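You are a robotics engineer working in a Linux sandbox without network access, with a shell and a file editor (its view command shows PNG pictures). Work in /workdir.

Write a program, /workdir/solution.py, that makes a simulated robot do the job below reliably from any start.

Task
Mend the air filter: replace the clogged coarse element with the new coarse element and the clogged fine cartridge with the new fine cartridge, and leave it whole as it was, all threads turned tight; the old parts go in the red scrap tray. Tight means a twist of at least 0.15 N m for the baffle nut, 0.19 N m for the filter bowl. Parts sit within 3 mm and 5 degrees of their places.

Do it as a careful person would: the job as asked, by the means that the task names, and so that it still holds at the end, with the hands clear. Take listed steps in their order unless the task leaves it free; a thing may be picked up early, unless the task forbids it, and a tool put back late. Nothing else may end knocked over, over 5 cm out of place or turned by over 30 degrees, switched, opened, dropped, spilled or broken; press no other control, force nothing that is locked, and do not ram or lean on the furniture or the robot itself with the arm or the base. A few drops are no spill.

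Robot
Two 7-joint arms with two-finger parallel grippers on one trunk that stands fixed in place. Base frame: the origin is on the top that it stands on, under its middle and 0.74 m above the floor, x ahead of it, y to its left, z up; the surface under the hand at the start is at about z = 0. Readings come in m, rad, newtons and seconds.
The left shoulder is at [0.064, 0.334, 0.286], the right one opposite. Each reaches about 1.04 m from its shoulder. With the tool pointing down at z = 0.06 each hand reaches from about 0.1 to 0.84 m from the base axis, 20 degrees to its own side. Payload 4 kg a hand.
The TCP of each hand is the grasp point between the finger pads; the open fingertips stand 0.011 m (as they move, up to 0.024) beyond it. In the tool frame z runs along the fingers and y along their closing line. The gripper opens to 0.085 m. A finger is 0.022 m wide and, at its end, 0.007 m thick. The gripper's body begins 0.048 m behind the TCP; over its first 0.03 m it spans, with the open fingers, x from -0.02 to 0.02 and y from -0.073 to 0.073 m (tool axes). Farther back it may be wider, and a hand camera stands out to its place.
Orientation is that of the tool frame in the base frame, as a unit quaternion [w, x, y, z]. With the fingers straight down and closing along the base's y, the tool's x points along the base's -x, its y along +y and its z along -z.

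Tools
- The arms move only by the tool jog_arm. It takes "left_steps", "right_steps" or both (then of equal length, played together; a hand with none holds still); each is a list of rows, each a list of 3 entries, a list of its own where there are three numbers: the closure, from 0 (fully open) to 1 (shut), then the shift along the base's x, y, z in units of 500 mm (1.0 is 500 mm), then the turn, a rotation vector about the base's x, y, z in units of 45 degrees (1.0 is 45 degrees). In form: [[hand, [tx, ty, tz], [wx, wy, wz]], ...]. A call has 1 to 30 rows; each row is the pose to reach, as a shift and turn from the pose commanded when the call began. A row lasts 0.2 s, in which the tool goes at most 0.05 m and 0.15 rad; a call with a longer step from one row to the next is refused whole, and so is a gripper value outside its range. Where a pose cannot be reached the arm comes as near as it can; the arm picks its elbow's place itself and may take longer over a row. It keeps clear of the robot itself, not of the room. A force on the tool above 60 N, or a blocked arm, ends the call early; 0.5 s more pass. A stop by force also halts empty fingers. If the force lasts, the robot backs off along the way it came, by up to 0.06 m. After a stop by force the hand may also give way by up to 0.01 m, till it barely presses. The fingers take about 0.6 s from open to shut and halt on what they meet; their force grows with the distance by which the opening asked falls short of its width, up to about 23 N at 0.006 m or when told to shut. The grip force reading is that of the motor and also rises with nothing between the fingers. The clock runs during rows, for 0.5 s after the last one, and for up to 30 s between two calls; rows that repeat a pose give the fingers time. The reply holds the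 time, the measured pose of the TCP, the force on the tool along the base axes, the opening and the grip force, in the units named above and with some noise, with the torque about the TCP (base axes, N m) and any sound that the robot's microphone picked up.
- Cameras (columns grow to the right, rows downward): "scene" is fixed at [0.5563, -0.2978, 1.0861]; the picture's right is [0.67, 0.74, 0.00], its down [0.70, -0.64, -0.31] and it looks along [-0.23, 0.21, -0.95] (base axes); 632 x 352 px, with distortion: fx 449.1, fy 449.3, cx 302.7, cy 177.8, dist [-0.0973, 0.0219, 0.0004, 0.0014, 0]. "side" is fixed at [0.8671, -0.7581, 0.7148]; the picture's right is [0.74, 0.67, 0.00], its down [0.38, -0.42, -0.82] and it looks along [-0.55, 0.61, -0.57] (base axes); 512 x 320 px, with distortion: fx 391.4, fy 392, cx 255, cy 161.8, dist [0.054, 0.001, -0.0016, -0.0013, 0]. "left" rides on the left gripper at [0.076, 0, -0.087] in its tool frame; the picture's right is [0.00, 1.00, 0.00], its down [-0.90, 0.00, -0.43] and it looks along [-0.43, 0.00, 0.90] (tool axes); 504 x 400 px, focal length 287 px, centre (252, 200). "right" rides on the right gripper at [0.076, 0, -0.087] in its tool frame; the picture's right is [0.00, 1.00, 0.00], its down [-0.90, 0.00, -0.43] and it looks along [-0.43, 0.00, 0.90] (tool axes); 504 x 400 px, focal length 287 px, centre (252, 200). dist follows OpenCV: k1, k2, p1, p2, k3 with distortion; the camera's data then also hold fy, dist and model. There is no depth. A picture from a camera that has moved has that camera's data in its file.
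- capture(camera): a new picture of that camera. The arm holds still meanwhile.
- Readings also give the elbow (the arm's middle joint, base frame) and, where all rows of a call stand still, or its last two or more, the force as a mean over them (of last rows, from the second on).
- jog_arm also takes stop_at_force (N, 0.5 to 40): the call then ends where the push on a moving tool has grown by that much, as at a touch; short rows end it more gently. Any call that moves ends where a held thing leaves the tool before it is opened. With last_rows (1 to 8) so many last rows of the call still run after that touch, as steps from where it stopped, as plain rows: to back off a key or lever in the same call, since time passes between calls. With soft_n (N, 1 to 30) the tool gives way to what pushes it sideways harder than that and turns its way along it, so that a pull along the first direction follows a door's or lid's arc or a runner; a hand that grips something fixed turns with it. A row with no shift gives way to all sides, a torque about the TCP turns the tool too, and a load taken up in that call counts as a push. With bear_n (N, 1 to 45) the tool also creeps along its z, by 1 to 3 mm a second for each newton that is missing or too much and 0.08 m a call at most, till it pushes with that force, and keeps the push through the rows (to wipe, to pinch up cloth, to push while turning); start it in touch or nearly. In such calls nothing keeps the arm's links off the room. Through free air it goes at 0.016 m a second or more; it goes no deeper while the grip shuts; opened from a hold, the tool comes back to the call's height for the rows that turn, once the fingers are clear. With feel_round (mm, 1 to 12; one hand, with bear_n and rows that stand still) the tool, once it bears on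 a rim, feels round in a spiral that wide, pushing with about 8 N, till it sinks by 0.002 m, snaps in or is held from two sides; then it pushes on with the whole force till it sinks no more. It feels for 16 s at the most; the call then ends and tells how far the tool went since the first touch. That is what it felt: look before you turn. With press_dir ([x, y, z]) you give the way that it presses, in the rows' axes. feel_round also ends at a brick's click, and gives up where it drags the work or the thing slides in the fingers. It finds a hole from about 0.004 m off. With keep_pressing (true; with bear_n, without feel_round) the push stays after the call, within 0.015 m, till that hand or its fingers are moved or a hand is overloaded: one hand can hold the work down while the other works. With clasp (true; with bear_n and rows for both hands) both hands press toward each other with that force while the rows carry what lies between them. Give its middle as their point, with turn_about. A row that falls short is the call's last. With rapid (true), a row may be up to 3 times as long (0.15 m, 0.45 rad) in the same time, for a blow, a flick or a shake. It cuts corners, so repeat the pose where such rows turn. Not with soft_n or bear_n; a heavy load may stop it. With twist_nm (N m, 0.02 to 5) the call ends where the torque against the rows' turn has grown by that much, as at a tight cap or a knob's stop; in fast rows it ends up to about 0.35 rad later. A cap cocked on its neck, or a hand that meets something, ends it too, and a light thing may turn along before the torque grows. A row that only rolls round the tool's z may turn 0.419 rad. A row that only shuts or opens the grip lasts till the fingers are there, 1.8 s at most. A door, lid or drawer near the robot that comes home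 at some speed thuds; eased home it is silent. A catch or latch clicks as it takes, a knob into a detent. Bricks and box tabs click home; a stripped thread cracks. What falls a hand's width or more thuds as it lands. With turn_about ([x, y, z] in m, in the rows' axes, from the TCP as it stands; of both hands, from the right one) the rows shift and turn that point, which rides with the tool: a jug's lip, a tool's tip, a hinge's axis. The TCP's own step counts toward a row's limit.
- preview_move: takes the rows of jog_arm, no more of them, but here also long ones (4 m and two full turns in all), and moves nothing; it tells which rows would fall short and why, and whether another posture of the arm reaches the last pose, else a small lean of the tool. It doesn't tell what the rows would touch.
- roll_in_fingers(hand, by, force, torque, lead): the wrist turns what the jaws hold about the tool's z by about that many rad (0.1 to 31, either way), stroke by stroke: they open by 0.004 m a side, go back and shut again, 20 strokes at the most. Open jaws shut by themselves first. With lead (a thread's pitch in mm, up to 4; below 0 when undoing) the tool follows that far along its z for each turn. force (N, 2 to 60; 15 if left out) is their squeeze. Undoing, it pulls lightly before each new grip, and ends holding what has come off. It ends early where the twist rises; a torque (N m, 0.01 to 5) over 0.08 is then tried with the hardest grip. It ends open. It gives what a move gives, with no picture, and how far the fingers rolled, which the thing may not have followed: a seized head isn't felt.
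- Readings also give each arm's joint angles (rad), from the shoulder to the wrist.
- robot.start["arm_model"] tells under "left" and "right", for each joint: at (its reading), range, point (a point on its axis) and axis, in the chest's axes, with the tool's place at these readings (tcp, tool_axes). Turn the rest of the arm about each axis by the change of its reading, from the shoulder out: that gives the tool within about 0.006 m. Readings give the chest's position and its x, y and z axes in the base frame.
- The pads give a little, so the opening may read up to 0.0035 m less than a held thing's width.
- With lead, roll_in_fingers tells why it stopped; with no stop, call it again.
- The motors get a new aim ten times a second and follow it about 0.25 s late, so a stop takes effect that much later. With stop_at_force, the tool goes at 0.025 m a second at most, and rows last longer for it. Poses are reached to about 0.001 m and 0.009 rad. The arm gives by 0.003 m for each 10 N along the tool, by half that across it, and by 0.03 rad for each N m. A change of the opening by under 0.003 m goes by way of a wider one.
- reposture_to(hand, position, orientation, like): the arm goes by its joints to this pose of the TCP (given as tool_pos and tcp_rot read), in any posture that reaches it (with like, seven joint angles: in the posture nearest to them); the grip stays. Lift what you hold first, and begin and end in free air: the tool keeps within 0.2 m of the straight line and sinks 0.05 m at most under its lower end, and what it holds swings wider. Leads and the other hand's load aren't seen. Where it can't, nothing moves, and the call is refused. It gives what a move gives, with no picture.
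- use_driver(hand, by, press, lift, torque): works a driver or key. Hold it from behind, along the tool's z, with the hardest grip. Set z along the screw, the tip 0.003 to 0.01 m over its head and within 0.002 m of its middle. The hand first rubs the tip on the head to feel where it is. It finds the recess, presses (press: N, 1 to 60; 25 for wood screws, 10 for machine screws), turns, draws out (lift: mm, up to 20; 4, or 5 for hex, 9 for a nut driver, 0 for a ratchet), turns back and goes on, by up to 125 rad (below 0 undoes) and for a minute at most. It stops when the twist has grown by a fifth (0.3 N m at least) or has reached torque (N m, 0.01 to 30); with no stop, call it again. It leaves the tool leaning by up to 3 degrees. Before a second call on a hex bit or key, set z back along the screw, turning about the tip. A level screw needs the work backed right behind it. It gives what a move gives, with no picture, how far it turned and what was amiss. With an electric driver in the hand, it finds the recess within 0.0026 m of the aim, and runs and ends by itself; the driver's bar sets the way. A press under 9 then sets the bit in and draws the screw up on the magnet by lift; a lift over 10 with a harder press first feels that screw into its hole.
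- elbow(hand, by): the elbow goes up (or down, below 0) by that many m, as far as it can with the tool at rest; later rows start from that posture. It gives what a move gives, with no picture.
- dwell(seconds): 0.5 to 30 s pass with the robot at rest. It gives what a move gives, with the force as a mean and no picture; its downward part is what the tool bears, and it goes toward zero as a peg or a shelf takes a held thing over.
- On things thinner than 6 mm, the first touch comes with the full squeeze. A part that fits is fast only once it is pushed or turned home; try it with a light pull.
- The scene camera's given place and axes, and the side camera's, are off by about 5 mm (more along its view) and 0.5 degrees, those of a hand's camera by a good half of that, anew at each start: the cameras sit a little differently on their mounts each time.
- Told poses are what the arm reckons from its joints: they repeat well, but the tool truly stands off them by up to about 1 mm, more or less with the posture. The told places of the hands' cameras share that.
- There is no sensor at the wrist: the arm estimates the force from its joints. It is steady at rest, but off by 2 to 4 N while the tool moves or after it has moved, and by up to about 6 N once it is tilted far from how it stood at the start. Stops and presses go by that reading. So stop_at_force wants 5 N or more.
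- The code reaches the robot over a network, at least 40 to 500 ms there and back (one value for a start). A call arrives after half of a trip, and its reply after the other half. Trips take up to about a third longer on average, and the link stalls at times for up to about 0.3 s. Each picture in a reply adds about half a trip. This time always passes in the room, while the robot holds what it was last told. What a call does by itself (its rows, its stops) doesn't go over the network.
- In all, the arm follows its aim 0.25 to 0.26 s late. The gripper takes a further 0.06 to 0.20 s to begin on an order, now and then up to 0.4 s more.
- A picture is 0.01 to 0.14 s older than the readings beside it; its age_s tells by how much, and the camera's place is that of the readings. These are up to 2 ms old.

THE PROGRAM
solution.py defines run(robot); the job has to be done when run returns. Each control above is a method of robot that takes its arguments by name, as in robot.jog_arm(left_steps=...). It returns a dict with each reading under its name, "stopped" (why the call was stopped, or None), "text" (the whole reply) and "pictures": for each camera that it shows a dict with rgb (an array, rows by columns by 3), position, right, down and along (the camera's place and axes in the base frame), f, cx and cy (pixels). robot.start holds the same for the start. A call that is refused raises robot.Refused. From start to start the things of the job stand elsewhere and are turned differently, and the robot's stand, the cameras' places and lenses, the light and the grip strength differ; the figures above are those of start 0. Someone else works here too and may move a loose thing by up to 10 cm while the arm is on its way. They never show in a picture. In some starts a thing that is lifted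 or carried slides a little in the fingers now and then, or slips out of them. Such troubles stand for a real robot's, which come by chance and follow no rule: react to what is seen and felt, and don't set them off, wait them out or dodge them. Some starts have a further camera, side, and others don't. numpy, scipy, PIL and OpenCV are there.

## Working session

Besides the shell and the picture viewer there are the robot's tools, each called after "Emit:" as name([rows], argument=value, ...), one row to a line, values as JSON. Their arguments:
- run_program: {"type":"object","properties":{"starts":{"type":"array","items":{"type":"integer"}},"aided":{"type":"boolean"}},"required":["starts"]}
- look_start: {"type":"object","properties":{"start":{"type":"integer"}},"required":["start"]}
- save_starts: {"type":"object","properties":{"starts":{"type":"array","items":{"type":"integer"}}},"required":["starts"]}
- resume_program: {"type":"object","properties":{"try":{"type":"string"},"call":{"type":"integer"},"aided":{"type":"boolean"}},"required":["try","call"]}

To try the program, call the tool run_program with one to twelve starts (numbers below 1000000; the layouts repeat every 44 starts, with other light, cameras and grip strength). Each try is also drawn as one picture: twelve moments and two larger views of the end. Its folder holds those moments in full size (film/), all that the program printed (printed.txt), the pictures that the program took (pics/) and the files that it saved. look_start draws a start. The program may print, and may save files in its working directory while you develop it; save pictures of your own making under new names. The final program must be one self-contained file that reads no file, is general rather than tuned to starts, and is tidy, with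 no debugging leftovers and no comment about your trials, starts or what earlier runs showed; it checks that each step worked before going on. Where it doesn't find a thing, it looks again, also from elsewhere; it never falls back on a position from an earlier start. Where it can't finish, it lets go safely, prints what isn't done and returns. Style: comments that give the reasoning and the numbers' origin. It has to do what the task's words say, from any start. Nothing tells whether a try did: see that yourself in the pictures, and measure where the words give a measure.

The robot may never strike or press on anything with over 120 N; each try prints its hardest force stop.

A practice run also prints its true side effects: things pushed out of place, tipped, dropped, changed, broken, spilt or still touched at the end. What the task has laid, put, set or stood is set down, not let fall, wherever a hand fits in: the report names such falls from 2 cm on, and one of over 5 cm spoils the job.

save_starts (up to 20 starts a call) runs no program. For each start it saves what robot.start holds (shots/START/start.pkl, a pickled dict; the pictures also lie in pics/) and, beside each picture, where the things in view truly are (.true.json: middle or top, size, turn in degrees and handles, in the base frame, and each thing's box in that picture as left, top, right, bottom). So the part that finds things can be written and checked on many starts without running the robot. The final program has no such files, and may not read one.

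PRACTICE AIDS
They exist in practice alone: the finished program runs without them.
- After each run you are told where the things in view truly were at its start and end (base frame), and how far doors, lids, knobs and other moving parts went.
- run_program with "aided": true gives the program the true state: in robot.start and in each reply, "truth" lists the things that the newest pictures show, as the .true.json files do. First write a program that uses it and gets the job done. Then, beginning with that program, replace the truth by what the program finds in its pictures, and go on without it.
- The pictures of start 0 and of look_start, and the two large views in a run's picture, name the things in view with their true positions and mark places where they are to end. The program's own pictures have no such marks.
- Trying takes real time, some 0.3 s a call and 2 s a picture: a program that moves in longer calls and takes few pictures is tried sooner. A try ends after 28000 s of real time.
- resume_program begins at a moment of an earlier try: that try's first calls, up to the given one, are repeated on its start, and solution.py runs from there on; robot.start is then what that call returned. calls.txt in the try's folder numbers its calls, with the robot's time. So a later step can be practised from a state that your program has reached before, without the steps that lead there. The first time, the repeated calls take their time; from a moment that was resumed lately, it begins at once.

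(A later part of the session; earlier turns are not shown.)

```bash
        return self.pos + self.lift * UP


class Planner:
    """Chooses poses that an arm can reach with room to spare."""

    def __init__(self, room, arms):
        self.room, self.arms = room, arms

    def other(self, arm):
        return self.arms[arm is self.arms[0]]

    def solids(self, arm, skip=()):
        """Of the other arm only the column counts here; the rest of it can make way."""
        return self.room.solids(skip) + [rod(one, other, radius + 0.01)
                                         for one, other, radius in column(self.other(arm).chain)]

    def rate(self, arm, pos, rot, lift, on_hand, skip):
        """Postures above and at each pose, and a cost that grows as room gets short."""
        pos, chain = np.broadcast_to(pos, (len(rot), 3)), arm.chain
        low = chain.inverse(pos, rot)
        high, cost = low.copy(), np.full(len(low), np.inf)
        good = chain.usable(low)
        if good.any():
            high[good] = chain.inverse(pos[good] + lift * UP, rot[good], low[good])
            good &= chain.usable(high)
        if good.any():
            way = np.linspace(low[good], high[good], 4).reshape(-1, 7)
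            room, height = (value.reshape(4, -1).min(axis=0)
                            for value in arm.clearance(way, on_hand, self.solids(arm, skip)))
            cost[good] = np.where((room > 0) & (height > -0.001),
                                  3 * ramp(room, 0.025, 0) ** 2 + 0.05 * high[good, 6] ** 2
                                  + 0.1 * np.abs(high[good, 6] - arm.joints[6]), np.inf)
        return np.stack([high, low], axis=1), cost

    def sweep(self, arm, pos, lift, opening, skip, turns, load=()):
        """An upright reach at which the hand can roll by one of the turns, the larger the better."""
        count = 32
        rot = hand_rotation(np.arange(count) * TURN / count)
        postures, cost = self.rate(arm, pos, rot, lift, np.vstack([hand_balls(opening), *load]), skip)
        options = []
        for turn in turns:
            steps = round(turn / TURN * count)
            worst = np.max([np.roll(cost, -step) for step in range(min(steps, 0), max(steps, 0) + 1)],
                           axis=0) + 0.3 * cost + abs(turns[0]) - abs(turn)
            k = np.argmin(worst)
            options.append(Reach(arm, pos, rot[k], lift, opening, postures[k], worst[k],
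                                 steps * TURN / count))
        best = min(options, key=lambda reach: reach.cost)
        return best if np.isfinite(best.cost) else None

    def at_filter(self, part, arm, sense):
        """The reach for taking a part off the filter (sense 1) or putting it on (sense -1)."""
        kind, station = part.kind, part.station
        lift = min(0.09, max(kind.height, station.pin[1] - kind.seat) + 0.018)
        turns = sense * np.array([2.75, 2.35, 1.95, 1.55, 1.0] if kind.pitch else [0.0])
        return self.sweep(arm, at_height(station.centre, kind.seat + kind.grip), lift,
                          kind.width + 0.018, (station,), turns)

    def from_above(self, part, arm, foot):
        """The reach for taking a standing part with two grips that cross."""
        kind = part.kind
        options = [self.sweep(arm, foot + kind.grip * UP, max(0.07, kind.height - 0.005),
                              kind.width + spare, (part,), (1.57, -1.57, 1.0, -1.0))
                   for spare in (0.024, 0.014)]
        options = [reach for reach in options if reach]
        return min(options, key=lambda reach: reach.cost - 80 * reach.opening, default=None)

    def grasps(self, part, arm):
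        """For each lean of the hand, the best reach at which to take a part as it stands or lies."""
        kind, lift = part.kind, max(0.07, part.kind.height - 0.005)
        level = self.room.floor(part.middle)
        if abs(part.axis[2]) > 0.5:
            yaws, point = np.arange(24) * TURN / 24, at_height(part.foot, level + kind.grip - 0.017)
        else:
            yaws = np.arctan2(part.axis[1], part.axis[0]) + np.array([0, np.pi])
            point = part.foot + part.axis * min(max(0.021, kind.height / 2), 0.04, kind.height)
        body = [drum(part.foot, part.axis, kind.radius, kind.height, 0)]
        reaches = []
        for lean in (0, 0.3, -0.3, 0.6, -0.6, 0.8, -0.8):
            # The point goes 6 mm inside of the pads' ends, whose corners stay 3 mm above the floor.
            lowest = level + 0.003 + 0.006 * np.cos(lean) + 0.012 * abs(np.sin(lean))
            rot = hand_rotation(yaws, lean)
            pos = at_height(point, max(point[2], lowest)) - 0.017 * rot[:, :, 2]
            options = []
            for spare in (0.022, 0.012):
                balls = hand_balls(kind.width + spare)
                postures, cost = self.rate(arm, pos, rot, lift, balls, (part,))
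                palm = balls[12:, :3] @ rot.transpose(0, 2, 1) + pos[:, None]
                cost[gaps(body, palm, balls[12:, 3]).min(axis=1) < 0.002] = np.inf
                k = np.argmin(cost)
                options.append(Reach(arm, pos[k], rot[k], lift, kind.width + spare, postures[k],
                                     cost[k] + 2 * abs(lean) + 80 * (0.022 - spare)))
            reaches.append(min(options, key=lambda reach: reach.cost))
        return [reach for reach in reaches if np.isfinite(reach.cost)]

    def placing(self, arm, part, hold, points, costs, tipped=0.0, lift=0.065):
        """The best reach that sets a held part down on one of the points, tipped from upright."""
        kind, (foot, axis) = part.kind, hold
        lean = (np.arctan2(axis[0], -axis[2]) + tipped + np.pi) % TURN - np.pi
        if abs(lean) > 1.1 or not len(points):
            return None
        which, yaws = grid(range(len(points)), np.arange(16) * TURN / 16).T
        which, rot = which.astype(int), hand_rotation(yaws, lean)
        middle = kind.height / 2 * abs(np.cos(tipped)) + kind.radius * abs(np.sin(tipped))
        pos = points[which] + middle * UP - rot @ (foot + axis * kind.height / 2)
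        opening = kind.width + 0.016
        balls = np.vstack([hand_balls(opening), part_balls(kind, foot, axis)])
        postures, cost = self.rate(arm, pos, rot, lift, balls, (part,))
        cost += costs[which]
        k = np.argmin(cost)
        reach = Reach(arm, pos[k], rot[k], lift, opening, postures[k], cost[k])
        return reach if np.isfinite(reach.cost) else None

    def in_tray(self, arm, part, hold):
        """The reach that stands a held part in the tray; a little aslant, if the arm needs that."""
        offsets = grid(np.linspace(-0.057, 0.057, 7), np.linspace(-0.036, 0.036, 5), [TRAY_FLOOR])
        points = placed(self.room.tray, offsets)[0]
        costs = 3 * np.linalg.norm(points - part.station.centre, axis=1)
        for tipped in (0, 0.16, -0.16):
            reach = self.placing(arm, part, hold, points, costs, tipped, 0.055)
            if reach:
                return reach
        return None

    def spots(self, part, arms):
        """Free places on the bench that these arms reach, the roomiest near its filter first."""
        room = self.room
        shape = len(np.unique(room.cells[:, 0])), -1
        # Gaps left by small things close up; a hand's width is kept from the bench's edge.
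        bare = cv2.morphologyEx(room.bare.reshape(shape).astype(np.uint8), cv2.MORPH_CLOSE,
                                np.ones((3, 3), np.uint8))
        cells = room.cells[cv2.erode(bare, np.ones((5, 5), np.uint8)).ravel() > 0]
        edge = room.local(room.plate, cells)[:, :2]
        edge = np.minimum(edge - room.extent[0], room.extent[1] - edge).min(axis=1)
        solids = self.solids(arms[0], (part,)) + [rod(*item) for item in column(arms[0].chain)]
        space = np.min([gaps(solids, cells + height * UP, 0) for height in (0.01, 0.06, 0.13)], axis=0)
        cost = (3 * np.linalg.norm(cells - part.station.centre, axis=1)
                + 3 * ramp(space, 0.11, 0.04) ** 2 + ramp(edge, 0.13, 0.05))
        cost[(space < 0.045) | (edge < 0.05)] = np.inf
        for arm in arms:
            out = np.linalg.norm((cells - arm.chain.points[0])[:, :2], axis=1)
            cost += ramp(out, 0.3, 0.24) + ramp(out, 0.6, 0.7) + np.where(
                (out < 0.245) | (out > 0.7), np.inf, 0)
        chosen = []
        for k in np.argsort(cost)[:np.isfinite(cost).sum()]:
            if all(np.linalg.norm(cells[k] - cells[j]) > 0.035 for j in chosen):
                chosen.append(k)
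            if len(chosen) == 12:
                break
        return cells[chosen], cost[chosen]

    def handy_spots(self, part, giver, taker):
        """Free places from which the taker can pick the part up from above."""
        points, costs = self.spots(part, [giver, taker])
        for k, point in enumerate(points):
            reach = self.from_above(part, taker, point)
            costs[k] += reach.cost if reach else np.inf
            if np.isfinite(costs[:k + 1]).sum() == 4:
                costs[k + 1:] = np.inf
                break
        return points[np.isfinite(costs)], costs[np.isfinite(costs)]

    def shifting(self, part, taker):
        """A grasp and a placing, by either arm, that leave a part handier for the taker.

        If it cannot be stood up at once, it is laid in the open first.
        """
        grasps = sorted((reach for arm in self.arms for reach in self.grasps(part, arm)),
                        key=lambda reach: reach.cost + 1.5 * (reach.arm is not taker))
        spots = {arm: self.handy_spots(part, arm, taker) for arm in {reach.arm for reach in grasps}}
        for tips in ((0.0,), (np.pi / 2, -np.pi / 2)):
            for reach, tipped in itertools.product(grasps, tips):
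                hold = (part.foot - reach.pos) @ reach.rot, part.axis @ reach.rot
                onward = self.placing(reach.arm, part, hold, *spots[reach.arm], tipped)
                if onward:
                    return reach, onward
        raise Setback(f"no hand can get at the {part.name}")

    def work_zone(self, arm):
        """The space that an arm is likely to need, as solids."""
        room = self.room
        points = [room.coarse.centre, room.fine.centre]
        points += [part.foot for part in room.parts if part.place == "bench"]
        points += [] if room.tray is None else [room.tray]
        shoulder = arm.chain.points[1]
        return [solid for point in points for solid in (
            rod(at_height(point, 0), at_height(point, 0.45), 0.09),
            rod(at_height(point, 0.45), at_height((shoulder + at_height(point, 0)) / 2, 0.65), 0.06))]

    def rests(self, arm, needed):
        """Postures for an idle arm, the one least in the other's way first, with their costs."""
        chain, now = arm.chain, arm.joints
        bearing, out, height = grid(np.arange(24) * TURN / 24, (0.2, 0.3, 0.42), (0.34, 0.44)).T
        pos = at_height(chain.points[0], 0) + out[:, None] * spin(bearing)[:, :, 0] + np.outer(height, UP)
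        joints = chain.inverse(pos, hand_rotation(bearing))
        joints = np.vstack([joints * [1, 1, 1, 1, 1, 1, 0] + [0, 0, 0, 0, 0, 0, roll]
                            for roll in (-1.6, 0, 1.6)])
        joints = np.vstack([now, joints[chain.usable(joints)]])
        centres, radii = arm_balls(chain, joints, arm.on_hand())
        room = arm.clearance(joints, arm.on_hand(), self.solids(arm) + self.other(arm).solids())[0]
        cost = (30 * ramp(gaps(needed, centres, radii).min(axis=1), 0.06, -0.06)
                + (ramp(gaps(self.work_zone(self.other(arm)), centres, radii), 0.1, -0.1) ** 2).sum(axis=1)
                + 2 * ramp(room, 0.06, 0.02) + 0.15 * np.linalg.norm(joints - now, axis=1))
        cost[1:] += np.where(room[1:] > 0.02, 0.5, np.inf)
        order = np.argsort(cost)
        return [joints[k] for k in order[:list(order).index(0)]]

    def viewpoints(self, interest):
        """Reaches from which a hand camera sees cells of interest, best first, with those cells."""
        cells, options = self.room.cells[interest > 0], []
        bearing, out, yaw = grid(np.arange(16) * TURN / 16, (0.27, 0.4, 0.55), np.arange(6) * TURN / 6).T
        rot = hand_rotation(bearing + yaw)
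        for arm in self.arms:
            pos = at_height(arm.chain.points[0], 0.3) + out[:, None] * spin(bearing)[:, :, 0]
            postures, cost = self.rate(arm, pos, rot, 0.0, arm.on_hand(), ())
            for k in np.flatnonzero(cost < 1):
                # The camera's field, less the part that the fingers cover.
                local = (cells - pos[k]) @ rot[k] - (0.076, 0, -0.087)
                along = local @ (-0.43, 0, 0.9)
                down = local @ (-0.9, 0, -0.43) / along
                shown = (along > 0) & (np.abs(local[:, 1] / along) < 0.8) & (np.abs(down + 0.25) < 0.4)
                effort = 1 + 0.1 * np.linalg.norm(postures[k, 0] - arm.joints)
                options.append((Reach(arm, pos[k], rot[k], 0.0, arm.opening, postures[k],
                                      -interest[interest > 0][shown].sum() / effort),
                                np.flatnonzero(interest > 0)[shown]))
        return sorted(options, key=lambda option: option[0].cost)

EOF
cat > src/e_job.py <<'EOF'

# ----------------------------------------------------------------------------------------- job

class Job:
    def __init__(self, robot):
        self.robot = robot
        readings = dict(robot.start)
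        self.arms = [Arm(robot, side, readings) for side in ("left", "right")]
        self.room = Room()
        self.planner = Planner(self.room, self.arms)
        self.fixed = [name for name in ("scene", "side") if name in robot.start["pictures"]]
        self.offsets = {}       # corrections to the told places of the fixed cameras

    # ---- seeing

    def view(self, camera, picture):
        view = View(picture)
        view.position += self.offsets.get(camera, 0)
        balls = [np.column_stack([np.linspace(one, other, 30), np.full(30, radius)])
                 for one, other, radius in MAST + [r for arm in self.arms for r in column(arm.chain)]]
        for arm in self.arms:
            on_hand = arm.on_hand()
            centres, radii = arm_balls(arm.chain, arm.joints, on_hand)
            centres[0, :len(on_hand)] = on_hand[:, :3] @ arm.rot.T + arm.pos
            own = np.column_stack([centres[0], radii])
            # A hand's camera sees its own fingers and load, but not what it is mounted on.
            balls.append(own[:len(on_hand)][on_hand[:, 2] > -0.08] if camera == arm.side else own)
        balls = np.vstack(balls)
        view.hide_robot(balls[:, :3], balls[:, 3])
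        return view

    def look(self, camera):
        return self.view(camera, self.robot.capture(camera=camera)["pictures"][camera])

    def survey(self):
        """Finds the filter, and then the room around it."""
        room = self.room
        pictures = self.robot.start["pictures"]
        for attempt in range(5):
            views = {name: self.view(name, picture) for name, picture in pictures.items()}
            plate = find_plate(views.values())
            if plate is not None:
                room.set_plate(plate)
                return self.map_room(views)
            # The arms hide it. Drawn in high up they show more, and turned they look another way.
            for arm in self.arms:
                shoulder = at_height(arm.chain.points[1], 0.42)
                self.move_high(arm, shoulder + (0.2 + 0.05 * attempt, 0, 0), attempt * TURN / 5)
            pictures = {name: self.robot.capture(camera=name)["pictures"][name] for name in pictures}
        raise Setback("the filter is nowhere to be seen")

    def move_high(self, arm, pos, yaw):
        rot = hand_rotation(yaw + np.array([0, np.pi]))
        postures, cost = self.planner.rate(arm, pos, rot, 0.0, arm.on_hand(), ())
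        k = np.argmin(cost)
        if np.isfinite(cost[k]):
            self.go(arm, postures[k, 0], pos, rot[k])

    def map_room(self, views):
        """Lines the fixed cameras up with the plate, and finds all else that these views show."""
        room = self.room
        for name in self.fixed:
            fit = fit_plate(views[name], room.plate)
            if fit is not None:
                shift = at_height(room.plate - fit, 0)
                views[name].position += shift
                self.offsets[name] = self.offsets.get(name, 0) + shift
        leaflet = find_leaflet(views.values(), room.plate)
        room.leaflet = room.leaflet if leaflet is None else leaflet
        for view in views.values():
            self.hide_leaflet(view)
            room.note_bench(view)
        yellow = views["scene"].blobs("orange", 0.06, 0.004, 0.1, 3)
        yellow = yellow[room.on_bench(yellow) & ~room.within(room.plate, PLATE + 0.08, yellow)]
        room.bins = list(yellow) or room.bins
        self.spot_tray(views.values())
        for part in (room.new_element, room.new_cartridge):
            self.spot_part(part, views.values())

    def hide_leaflet(self, view):
        """Its drawings of the parts must not be taken for the parts."""
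        if self.room.leaflet is not None:
            view.hide_hull(self.room.leaflet_corners())

    def spot_tray(self, views):
        tray = find_tray(views)
        if tray is not None:
            room = self.room
            for part in room.parts:
                if part.place == "tray":        # what is in it goes along with it
                    part.foot = part.foot + at_height(tray - room.tray, 0)
            room.tray = tray
        return tray is not None

    def spot_part(self, part, views, near=None, needed=0.62):
        """Looks for a loose part in these views, all over the bench or only near a point."""
        room, best = self.room, (needed, None, None)
        for view in views:
            shown = view.open.copy()
            self.hide_leaflet(view)
            for other in room.parts:
                if other is not part and other.place in ("filter", "bench", "tray"):
                    balls = part_balls(other.kind, other.foot, other.axis)
                    if set(other.colours) & set(part.colours):
                        view.hide_hull(balls[:, :3] + 0.4 * (balls[:, :3] - other.middle))
            seeds = [seed for level in (0.0, HOUSING_TOP) for seed in part_seeds(view, part, level)
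                     if abs(room.floor(seed) - level) < 0.01 and room.on_bench(seed)]
            if near is not None:
                seeds = [near] + [seed for seed in seeds if np.linalg.norm(seed - near) < 0.14]
            seeds = [at_height(seed, room.floor(seed)) for seed in seeds
                     if all(np.linalg.norm((seed - miss)[:2]) > 0.03 for miss in part.misses)]
            best = max(best, find_part(view, part, seeds), key=lambda result: result[0])
            view.open = shown
        if best[1] is not None:
            part.foot, part.axis = best[1:]
            part.place = "tray" if room.in_tray(part.middle) else "bench"
        return best[1] is not None

    def tour(self, around):
        """Yields ever new views: of the fixed cameras, then of a hand over what is still unseen."""
        room = self.room
        interest = room.on_bench(room.cells) / (
            1 + (np.linalg.norm((room.cells - around)[:, :2], axis=1) / 0.2) ** 2)
        views = []
        for _ in range(9):
            views += [self.look(name) for name in self.fixed]
            yield views
            for view in views:
                interest *= 1 - 0.8 * view.read(view.colours["bench"] * view.open, room.cells)
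            for reach, shown in self.planner.viewpoints(interest)[:5]:
                try:
                    self.travel(reach)
                except Setback:
                    continue
                interest[shown] *= 0.3
                views = [self.look(reach.arm.side)]
                break

    def seek(self, part):
        around = self.room.coarse.centre if part.foot is None else part.foot
        if not any(self.spot_part(part, views) for views in self.tour(around)):
            part.misses.clear()
            raise Setback(f"the {part.name} is nowhere to be seen")

    def seek_tray(self):
        room = self.room
        around = room.fine.centre if room.tray is None else at_height(room.tray, 0)
        if not any(self.spot_tray(views) for views in self.tour(around)):
            raise Setback("the scrap tray is nowhere to be seen")

    # ---- moving

    def go(self, arm, goal, pos, rot):
        """Takes an arm to a posture by a free way. Tells whether there was one."""
        solids = self.planner.solids(arm) + self.planner.other(arm).solids()
        on_hand = arm.on_hand()
        path = route(arm.chain, arm.joints, goal, on_hand,
                     lambda joints: np.minimum(*arm.clearance(joints, on_hand, solids)),
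                     arm.part is not None)
        if path:
            arm.drive(path, pos, rot)
        return bool(path)

    def make_way(self, arm, postures):
        """Has the other arm stand clear of this one's way through the postures."""
        other = self.planner.other(arm)
        way = np.vstack([np.linspace(one, two, 4) for one, two in zip(postures, postures[1:])])
        tcp, _, points, _ = arm.chain.forward(way)
        needed = [solid for k in range(len(way)) for solid in (
            rod(points[k, 1], points[k, 3], 0.06), rod(points[k, 3], points[k, 5], 0.055),
            rod(points[k, 5], tcp[k], 0.1))]
        for goal in self.planner.rests(other, needed)[:4]:
            if self.go(other, goal, *(item[0] for item in other.chain.forward(goal)[:2])):
                return

    def travel(self, reach):
        """Brings the hand to above a reach."""
        arm = reach.arm
        if np.linalg.norm(arm.pos - reach.above) > 0.03:
            self.make_way(arm, [arm.joints, *reach.postures])
        if not self.go(arm, reach.postures[0], reach.above, reach.rot):
            raise Setback(f"the {arm.side} arm has no free way to {reach.above.round(2)}")

    def approach(self, reach):
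        """Brings the empty hand to above a reach, with the fingers set for it."""
        if abs(reach.arm.opening - reach.opening) > 0.003:
            reach.arm.open(reach.opening)
        self.travel(reach)

    def descend(self, reach):
        arm = reach.arm
        arm.glide(reach.above, reach.rot, 0.001)
        if arm.probe(reach.pos[2], 10) and arm.probe(reach.pos[2], 10):
            raise Setback(f"something is under the {arm.side} hand at {arm.pos.round(3)}")
        arm.glide(reach.pos, reach.rot, 0.0006)

    def lower(self, arm, height):
        """Lowers the load till it touches, and tells how far above the expected height that is.

        An early stop may be the force reading's own error, so it is tried once more, harder.
        """
        for force in (6, 9):
            touched = arm.probe(height - 0.012, force)
            if arm.pos[2] < height + 0.002:
                break
        return arm.pos[2] - height if touched else -np.inf

    def let_go(self, reach):
        reach.arm.open(reach.opening)
        reach.arm.glide(at_height(reach.arm.pos, reach.above[2]))

    # ---- loose parts

    def set_down(self, reach):
        arm, part = reach.arm, reach.arm.part
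        self.travel(reach)
        arm.glide(reach.pos + 0.014 * UP, reach.rot)
        if abs(self.lower(arm, reach.pos[2])) > 0.011:
            self.room.bare &= np.linalg.norm((self.room.cells - arm.foot)[:, :2], axis=1) > 0.03
            raise Setback(f"the {part.name} did not touch down where it should")
        axis = arm.rot @ arm.hold[1]
        middle = arm.foot + axis * part.kind.height / 2
        stands = abs(axis[2]) > 0.5
        part.axis = np.sign(axis[2]) * UP if stands else unit(at_height(axis, 0))
        height = self.room.floor(middle) + (part.kind.height / 2 if stands else part.kind.radius)
        part.foot = at_height(middle, height) - part.axis * part.kind.height / 2
        part.place = "tray" if self.room.in_tray(middle) else "bench"
        self.let_go(reach)

    def put_aside(self, arm):
        part = arm.part
        spots = self.planner.handy_spots(part, arm, part.station.arm)
        for tipped in (0.0, np.pi / 2, -np.pi / 2):
            reach = self.planner.placing(arm, part, arm.hold, *spots, tipped)
            if reach:
                return self.set_down(reach)
        raise Setback(f"there is no free place for the {part.name}")

    def grasp(self, part, reach):
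        """Takes a part and lifts it.

        A grip centres a standing part only along the closing line, so if the hand can roll there, a
        second grip follows across the first; after it the part's axis is the tool's.
        """
        arm, foot = reach.arm, part.foot
        self.descend(reach)
        arm.shut(part)
        if reach.turn:
            turns = [reach.turn] if abs(reach.turn) > 1.4 else [reach.turn, -reach.turn, reach.turn]
            for turn in turns:
                arm.send(arm.regripping(part.kind, turn))
            arm.shut(part)
            foot = at_height(arm.pos, foot[2])
        arm.carry(part, foot - ((foot - arm.pos) @ arm.rot[:, 1]) * arm.rot[:, 1])
        arm.glide(at_height(arm.pos, reach.above[2]))

    def fetch(self, part, arm):
        """Gets a loose part into an arm's hand, upright and centred."""
        seen_by = None
        for _ in range(16):
            if part.place == "lost":
                self.seek(part)
            reach, onward = part.upright and self.planner.from_above(part, arm, part.foot), None
            if not reach or reach.cost > 4:
                reach, onward = self.planner.shifting(part, arm)
            # It may have been moved at any time, so the last look is from right above it.
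            seen = seen_by is reach.arm and np.linalg.norm(reach.arm.pos - reach.above) < 0.03
            self.approach(reach)
            if seen:
                self.grasp(part, reach)
                if not onward:
                    return
                self.set_down(onward)
                seen_by = None
            elif self.spot_part(part, [self.look(reach.arm.side)], part.middle, 0.5):
                seen_by = reach.arm
            else:
                part.misses.append(part.middle)
                part.place, seen_by = "lost", None
        raise Setback(f"the {part.name} could not be picked up")

    # ---- the filter

    def at_filter(self, part, sense):
        reach = self.planner.at_filter(part, part.station.arm, sense)
        if not reach:
            raise Setback(f"there is no room to work at the {part.name}")
        return reach

    def choose_arms(self):
        """Each filter gets the arm that has most room at it; one arm for both saves making way."""
        room, costs = self.room, {}
        for arm, bowl in itertools.product(self.arms, (room.coarse_bowl, room.fine_bowl)):
            reach = self.planner.at_filter(bowl, arm, 1)
            out = np.linalg.norm((bowl.foot - arm.chain.points[0])[:, :2])
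            costs[arm, bowl.station] = (reach.cost if reach else 99) + 2 * ramp(out, 0.3, 0.22) + out
        room.coarse.arm, room.fine.arm = min(
            itertools.product(self.arms, repeat=2),
            key=lambda pair: (costs[pair[0], room.coarse] + costs[pair[1], room.fine]
                              + 5 * (pair[0] is not pair[1])))

    def prepare(self):
        """Sees everything that the job needs before the filter is opened."""
        room = self.room
        if room.plate is None:
            self.survey()
        for _ in range(3):
            self.choose_arms()
            reach = self.at_filter(room.coarse_bowl, 1)
            self.approach(reach)
            views = {name: self.look(name) for name in self.fixed + [reach.arm.side]}
            plate = fit_plate(views[reach.arm.side], room.plate)
            if plate is None:
                room.plate = None
                raise Setback("the filter does not show from close by")
            swapped = nut_vote(views[reach.arm.side], plate) < -0.1
            if swapped:
                room.extent = -room.extent[::-1]
            room.set_plate(plate + [0, 0, np.pi * swapped])
            self.map_room(views)
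            if not swapped:
                break
        if room.tray is None:
            self.seek_tray()
        for part in (room.new_element, room.new_cartridge):
            if part.place == "lost":
                self.seek(part)

    def feel_axis(self, part, reach):
        """Finds a filter's axis by touch: a grip on a fixed part draws the hand onto its middle."""
        arm, centre = reach.arm, reach.pos
        cross = min(reach.turn, np.pi / 2)
        for _ in range(4):
            lines, places = [], []
            for rot in (spin(cross) @ reach.rot, reach.rot):
                arm.glide(centre, rot, 0.0006)
                arm.shut(part)
                lines.append(arm.rot[:2, 1])
                places.append(arm.rot[:2, 1] @ arm.pos[:2])
                arm.open(part.kind.width + 0.012)
                arm.aim = arm.pos, arm.rot
            before, centre = centre, at_height(np.linalg.solve(lines, places), centre[2])
            if np.linalg.norm(centre - before) < 0.0007:
                break
        arm.glide(centre, reach.rot, 0.0005)
        self.room.set_station(part.station, centre)
        reach.pos = centre

    def unscrew(self, part, reach):
        """Turns stroke by stroke till the part follows a light pull."""
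        arm, kind = reach.arm, part.kind
        lead = kind.pitch * reach.turn / TURN
        pos = reach.pos + np.clip(part.rise, 0, kind.travel) * UP
        arm.glide(pos, reach.rot, 0.0005)
        arm.shut(part)
        rows = []
        for _ in range(int(1.5 * kind.travel / lead) + 2):
            part.rise += lead
            end = reach.pos + np.clip(part.rise, 0, kind.travel) * UP
            rows += arm.rolling(pos, reach.rot, reach.turn, end[2] - pos[2])
            rot = rows[-1][2]
            # Pulled 3 mm, the arm gives and the part feels 10 N if the thread still holds.
            arm.send(rows + [(1.0, end + 0.003 * UP, rot)] * 2)
            arm.check_grip(part)
            if arm.pos[2] > end[2] + 0.0015:
                return
            pos, rows = end, [(1.0, end, rot)] + arm.regripping(kind, -reach.turn, (end, rot))
        raise Setback(f"the {part.name} does not come off its thread")

    def take_off(self, part):
        """Takes a part off the filter and lifts it clear."""
        reach, kind = self.at_filter(part, 1), part.kind
        arm = reach.arm
        self.approach(reach)
        self.descend(reach)
        if kind.pitch:
            self.feel_axis(part, reach)
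            self.unscrew(part, reach)
        else:
            arm.shut(part)
        arm.carry(part, arm.pos - kind.grip * UP)
        if arm.probe(reach.above[2], 20) and arm.probe(reach.above[2], 20):
            part.place = "filter"
            raise Setback(f"the {part.name} is stuck")
        arm.arrive(reach.above)

    def insert(self, part, reach):
        """Lowers a held part onto its stud, spigot or neck, and feels round if it sits on the rim."""
        arm, kind = reach.arm, part.kind
        self.travel(reach)
        arm.glide(reach.above, reach.rot, 0.0004)
        home = kind.seat + kind.travel + arm.pos[2] - arm.foot[2]
        high = self.lower(arm, home)
        if high > 0.002:
            arm.press(10, feel_round=5)
            high = arm.pos[2] - home
        # On a thread the pull will tell. Else a part may have slid some way down in the fingers.
        if abs(high) > (0.009 if kind.pitch else 0.005):
            raise Setback(f"the {part.name} does not go down onto its seat")

    def start_thread(self, part, reach):
        """Makes the first stroke, slowly and with a light push, and pulls to see if it took."""
        arm, kind = reach.arm, part.kind
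        centre, (pos, rot) = part.station.centre, (arm.pos - 0.0015 * UP, arm.aim[1])
        lead = kind.pitch * reach.turn / TURN
        arm.send([(1.0, centre + spin(share * reach.turn) @ (pos - centre) + share * lead * UP,
                   spin(share * reach.turn) @ rot) for share in np.linspace(0, 1, 22)])
        before, rot = arm.pos, arm.aim[1]
        arm.send([(1.0, at_height(arm.aim[0], before[2] + 0.003), rot)] * 2)
        if arm.pos[2] > before[2] + 0.0015:
            raise Setback(f"the {part.name}'s thread did not take")
        arm.send([(1.0, at_height(arm.aim[0], before[2]), rot)])
        part.rise = kind.travel + lead

    def tighten(self, part, reach, twist):
        """Tells whether the part stands this twist. The hand ends open."""
        arm = reach.arm
        arm.open(part.kind.width + 0.01)
        arm.glide(reach.pos + max(part.rise, 0) * UP, spin(reach.turn / 2) @ reach.rot, 0.0006)
        angle = min(0.7, abs(reach.turn) / 2)
        tight = arm.call("roll_in_fingers", "rose to the torque", hand=arm.side, by=angle, force=60,
                         torque=twist)
        arm.open(part.kind.width + 0.01)
        part.rise -= 0 if tight else part.kind.pitch * angle / TURN
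        return tight

    def screw_home(self, part, reach):
        """Turns stroke by stroke till the twist rises, then tightens."""
        arm, kind = reach.arm, part.kind
        lead = kind.pitch * reach.turn / TURN
        arm.open(kind.width + 0.01)
        arm.glide(reach.pos + max(part.rise, 0) * UP, within=0.0005)
        while part.rise > -0.25 * kind.travel:
            pos = reach.pos + max(part.rise, 0) * UP
            arm.send(arm.regripping(kind, arm.roll_to(reach.rot), (pos, arm.aim[1])))
            arm.check_grip(part)
            stopped = arm.send(arm.rolling(pos, arm.aim[1], reach.turn, max(lead, -max(part.rise, 0))),
                               "torque grew", twist_nm=0.25)
            part.rise -= kind.pitch * arm.roll_to(reach.rot) / TURN
            if (stopped or part.rise < 0) and self.tighten(part, reach, kind.twists[0]):
                break
        else:       # it must be home by now, so the fingers are too weak for the twist aimed at
            if not any(self.tighten(part, reach, twist) for twist in kind.twists[1:]):
                raise Setback(f"the {part.name} does not get tight")
        if part.rise > 0.35 * kind.travel:
            self.let_go(reach)
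            self.take_off(part)
            raise Setback(f"the {part.name} jammed before it was home")

    # ---- the steps

    def remove(self, part):
        """Takes a part off and stands it on the bench."""
        if part.place == "filter":
            self.take_off(part)
            self.put_aside(part.station.arm)
        elif part.place == "lost":
            self.seek(part)

    def scrap(self, part):
        """Takes a clogged part off and stands it in the tray."""
        arm, planner = part.station.arm, self.planner
        upright = np.array([0, 0, part.kind.grip]), -UP
        if not planner.in_tray(arm, part, upright):
            arm = planner.other(arm)
            self.remove(part)
        if part.place == "filter":
            self.take_off(part)
        else:
            self.fetch(part, arm)
        for _ in range(4):
            reach = planner.in_tray(arm, part, arm.hold)
            if not reach:
                break
            self.travel(reach)
            before = self.room.tray
            if not (self.spot_tray([self.look(arm.side)])
                    or self.spot_tray([self.look(name) for name in self.fixed])):
                self.room.tray = None
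                break
            if np.linalg.norm((self.room.tray - before)[:2]) < 0.015:
                return self.set_down(planner.in_tray(arm, part, arm.hold) or reach)
        raise Setback(f"the {part.name} cannot be brought to the tray")

    def fit(self, part):
        """Puts a part on the filter, and turns it tight if it has a thread."""
        arm, kind = part.station.arm, part.kind
        if part.place == "filter":
            reach = self.at_filter(part, -1)
            self.approach(reach)
            self.descend(reach)
        else:
            self.fetch(part, arm)
            reach = self.at_filter(part, -1)
            self.insert(part, reach)
            if kind.pitch:
                self.start_thread(part, reach)
            else:
                arm.press(15)
            part.place, part.axis = "filter", UP
            part.foot = at_height(part.station.centre, kind.seat)
        if kind.pitch:
            self.screw_home(part, reach)
        self.let_go(reach)

    def recover(self):
        """After a setback: hands up, loads on the bench, and nothing taken for granted."""
        for arm in self.arms:
            part = arm.part
            if part and arm.opening < part.kind.width / 2:
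                part.place, part.foot, arm.part = "lost", arm.foot, None
                self.robot.dwell(seconds=2)     # it rolls for a while
            elif part and part.place == "filter":
                arm.part = None
            if not arm.part and arm.closure == 1:
                arm.open(max(arm.opening + 0.016, 0.05))
            if arm.pos[2] < 0.2:
                arm.probe(min(arm.pos[2] + 0.09, 0.21), 20)
            if arm.part:
                self.put_aside(arm)
        if self.room.plate is not None and self.room.tray is None:
            self.seek_tray()

    def attempt(self, step, *arguments):
        """Runs a step till it works, five times at the most."""
        for count in range(5):
            try:
                if count:
                    self.recover()
                step(*arguments)
                return True
            except Setback as setback:
                print(f"Setback: {setback}")
        return False

    def run(self):
        room = self.room
        # Assembly follows the leaflet: element, nut, cartridge, bowls.
        steps = [("find the filter, the tray and the new parts", self.prepare),
                 ("take off the coarse filter's bowl", self.remove, room.coarse_bowl),
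                 ("take off the baffle nut", self.remove, room.nut),
                 ("put the clogged element in the tray", self.scrap, room.old_element),
                 ("fit the new element", self.fit, room.new_element),
                 ("tighten the baffle nut", self.fit, room.nut),
                 ("take off the fine filter's bowl", self.remove, room.fine_bowl),
                 ("put the clogged cartridge in the tray", self.scrap, room.old_cartridge),
                 ("fit the new cartridge", self.fit, room.new_cartridge),
                 ("tighten the fine filter's bowl", self.fit, room.fine_bowl),
                 ("tighten the coarse filter's bowl", self.fit, room.coarse_bowl)]
        while steps and self.attempt(*steps[0][1:]):
            steps.pop(0)
        self.attempt(self.recover)
        if steps:
            print("Not done: " + "; ".join(step[0] for step in steps) + ".")
        else:
            print("Both inserts are replaced, all threads are tight, the old parts are in the tray.")


def run(robot):
    Job(robot).run()
EOF
python - <<'EOF'
c=open('/workdir/src/c_motion.py').read()
i=c.index('    def open(self, width):')
c=c[:i]+'''    def regripping(self, kind, angle, pose=None):
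        """Rows that open a little, roll the hand round the part, let it settle and shut again."""
        pos, rot = pose or self.aim
        loose = 1 - (kind.width + 0.01) / FULL_OPENING
        rows = [(loose, *self.aim)] if self.closure == 1 else []
        rows += [(loose, pos, rot)] + self.rolling(pos, rot, angle, closure=loose)
        return rows + [rows[-1], (1.0, *rows[-1][1:])]

    def roll_to(self, rot):
        """The roll about the vertical from the aim to this rotation."""
        return rotation_vector(rot @ self.aim[1].T)[2]

    def press(self, force, **options):
        """Pushes along the tool with a force, and takes the push off again."""
        self.send([(1.0, *self.aim)] * 6, bear_n=force, **options)
        # The push stays in the robot's aim: the arm gives by 0.3 mm for each newton.
        self.aim = self.pos - 0.0003 * force * UP, self.aim[1]
        self.send([(1.0, self.pos, self.aim[1])])

    def open(self, width):
        self.part = None
        self.send([(1 - min(width / FULL_OPENING, 1), *self.aim)])

    def check_grip(self, part):
        if abs(self.opening - part.kind.width) > 0.005:
            raise Setback(f"the fingers shut to {self.opening:.3f} m, not on the {part.name}")

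    def shut(self, part):
        if self.closure < 1:
            self.send([(1.0, *self.aim)])
        self.check_grip(part)

    def carry(self, part, foot):
        """Notes that the fingers hold a part, and how."""
        self.part, part.place = part, "hand"
        self.hold = (foot - self.pos) @ self.rot, part.axis @ self.rot
        part.misses.clear()

'''
open('/workdir/src/c_motion.py','w').write(c)
EOF
cat > build.sh <<'EOF'
#!/bin/bash
# build.sh [devfile]
cd /workdir; cat src/a_head.py src/b_vision.py src/c_motion.py src/d_room.py src/e_job.py > core.py; cp core.py solution.py
for f in "$@"; do cat $f >> solution.py; done
python -c "import ast;ast.parse(open('solution.py').read())"; wc -l solution.py
EOF
chmod +x build.sh; ./build.sh
```

```text
1737 solution.py
```

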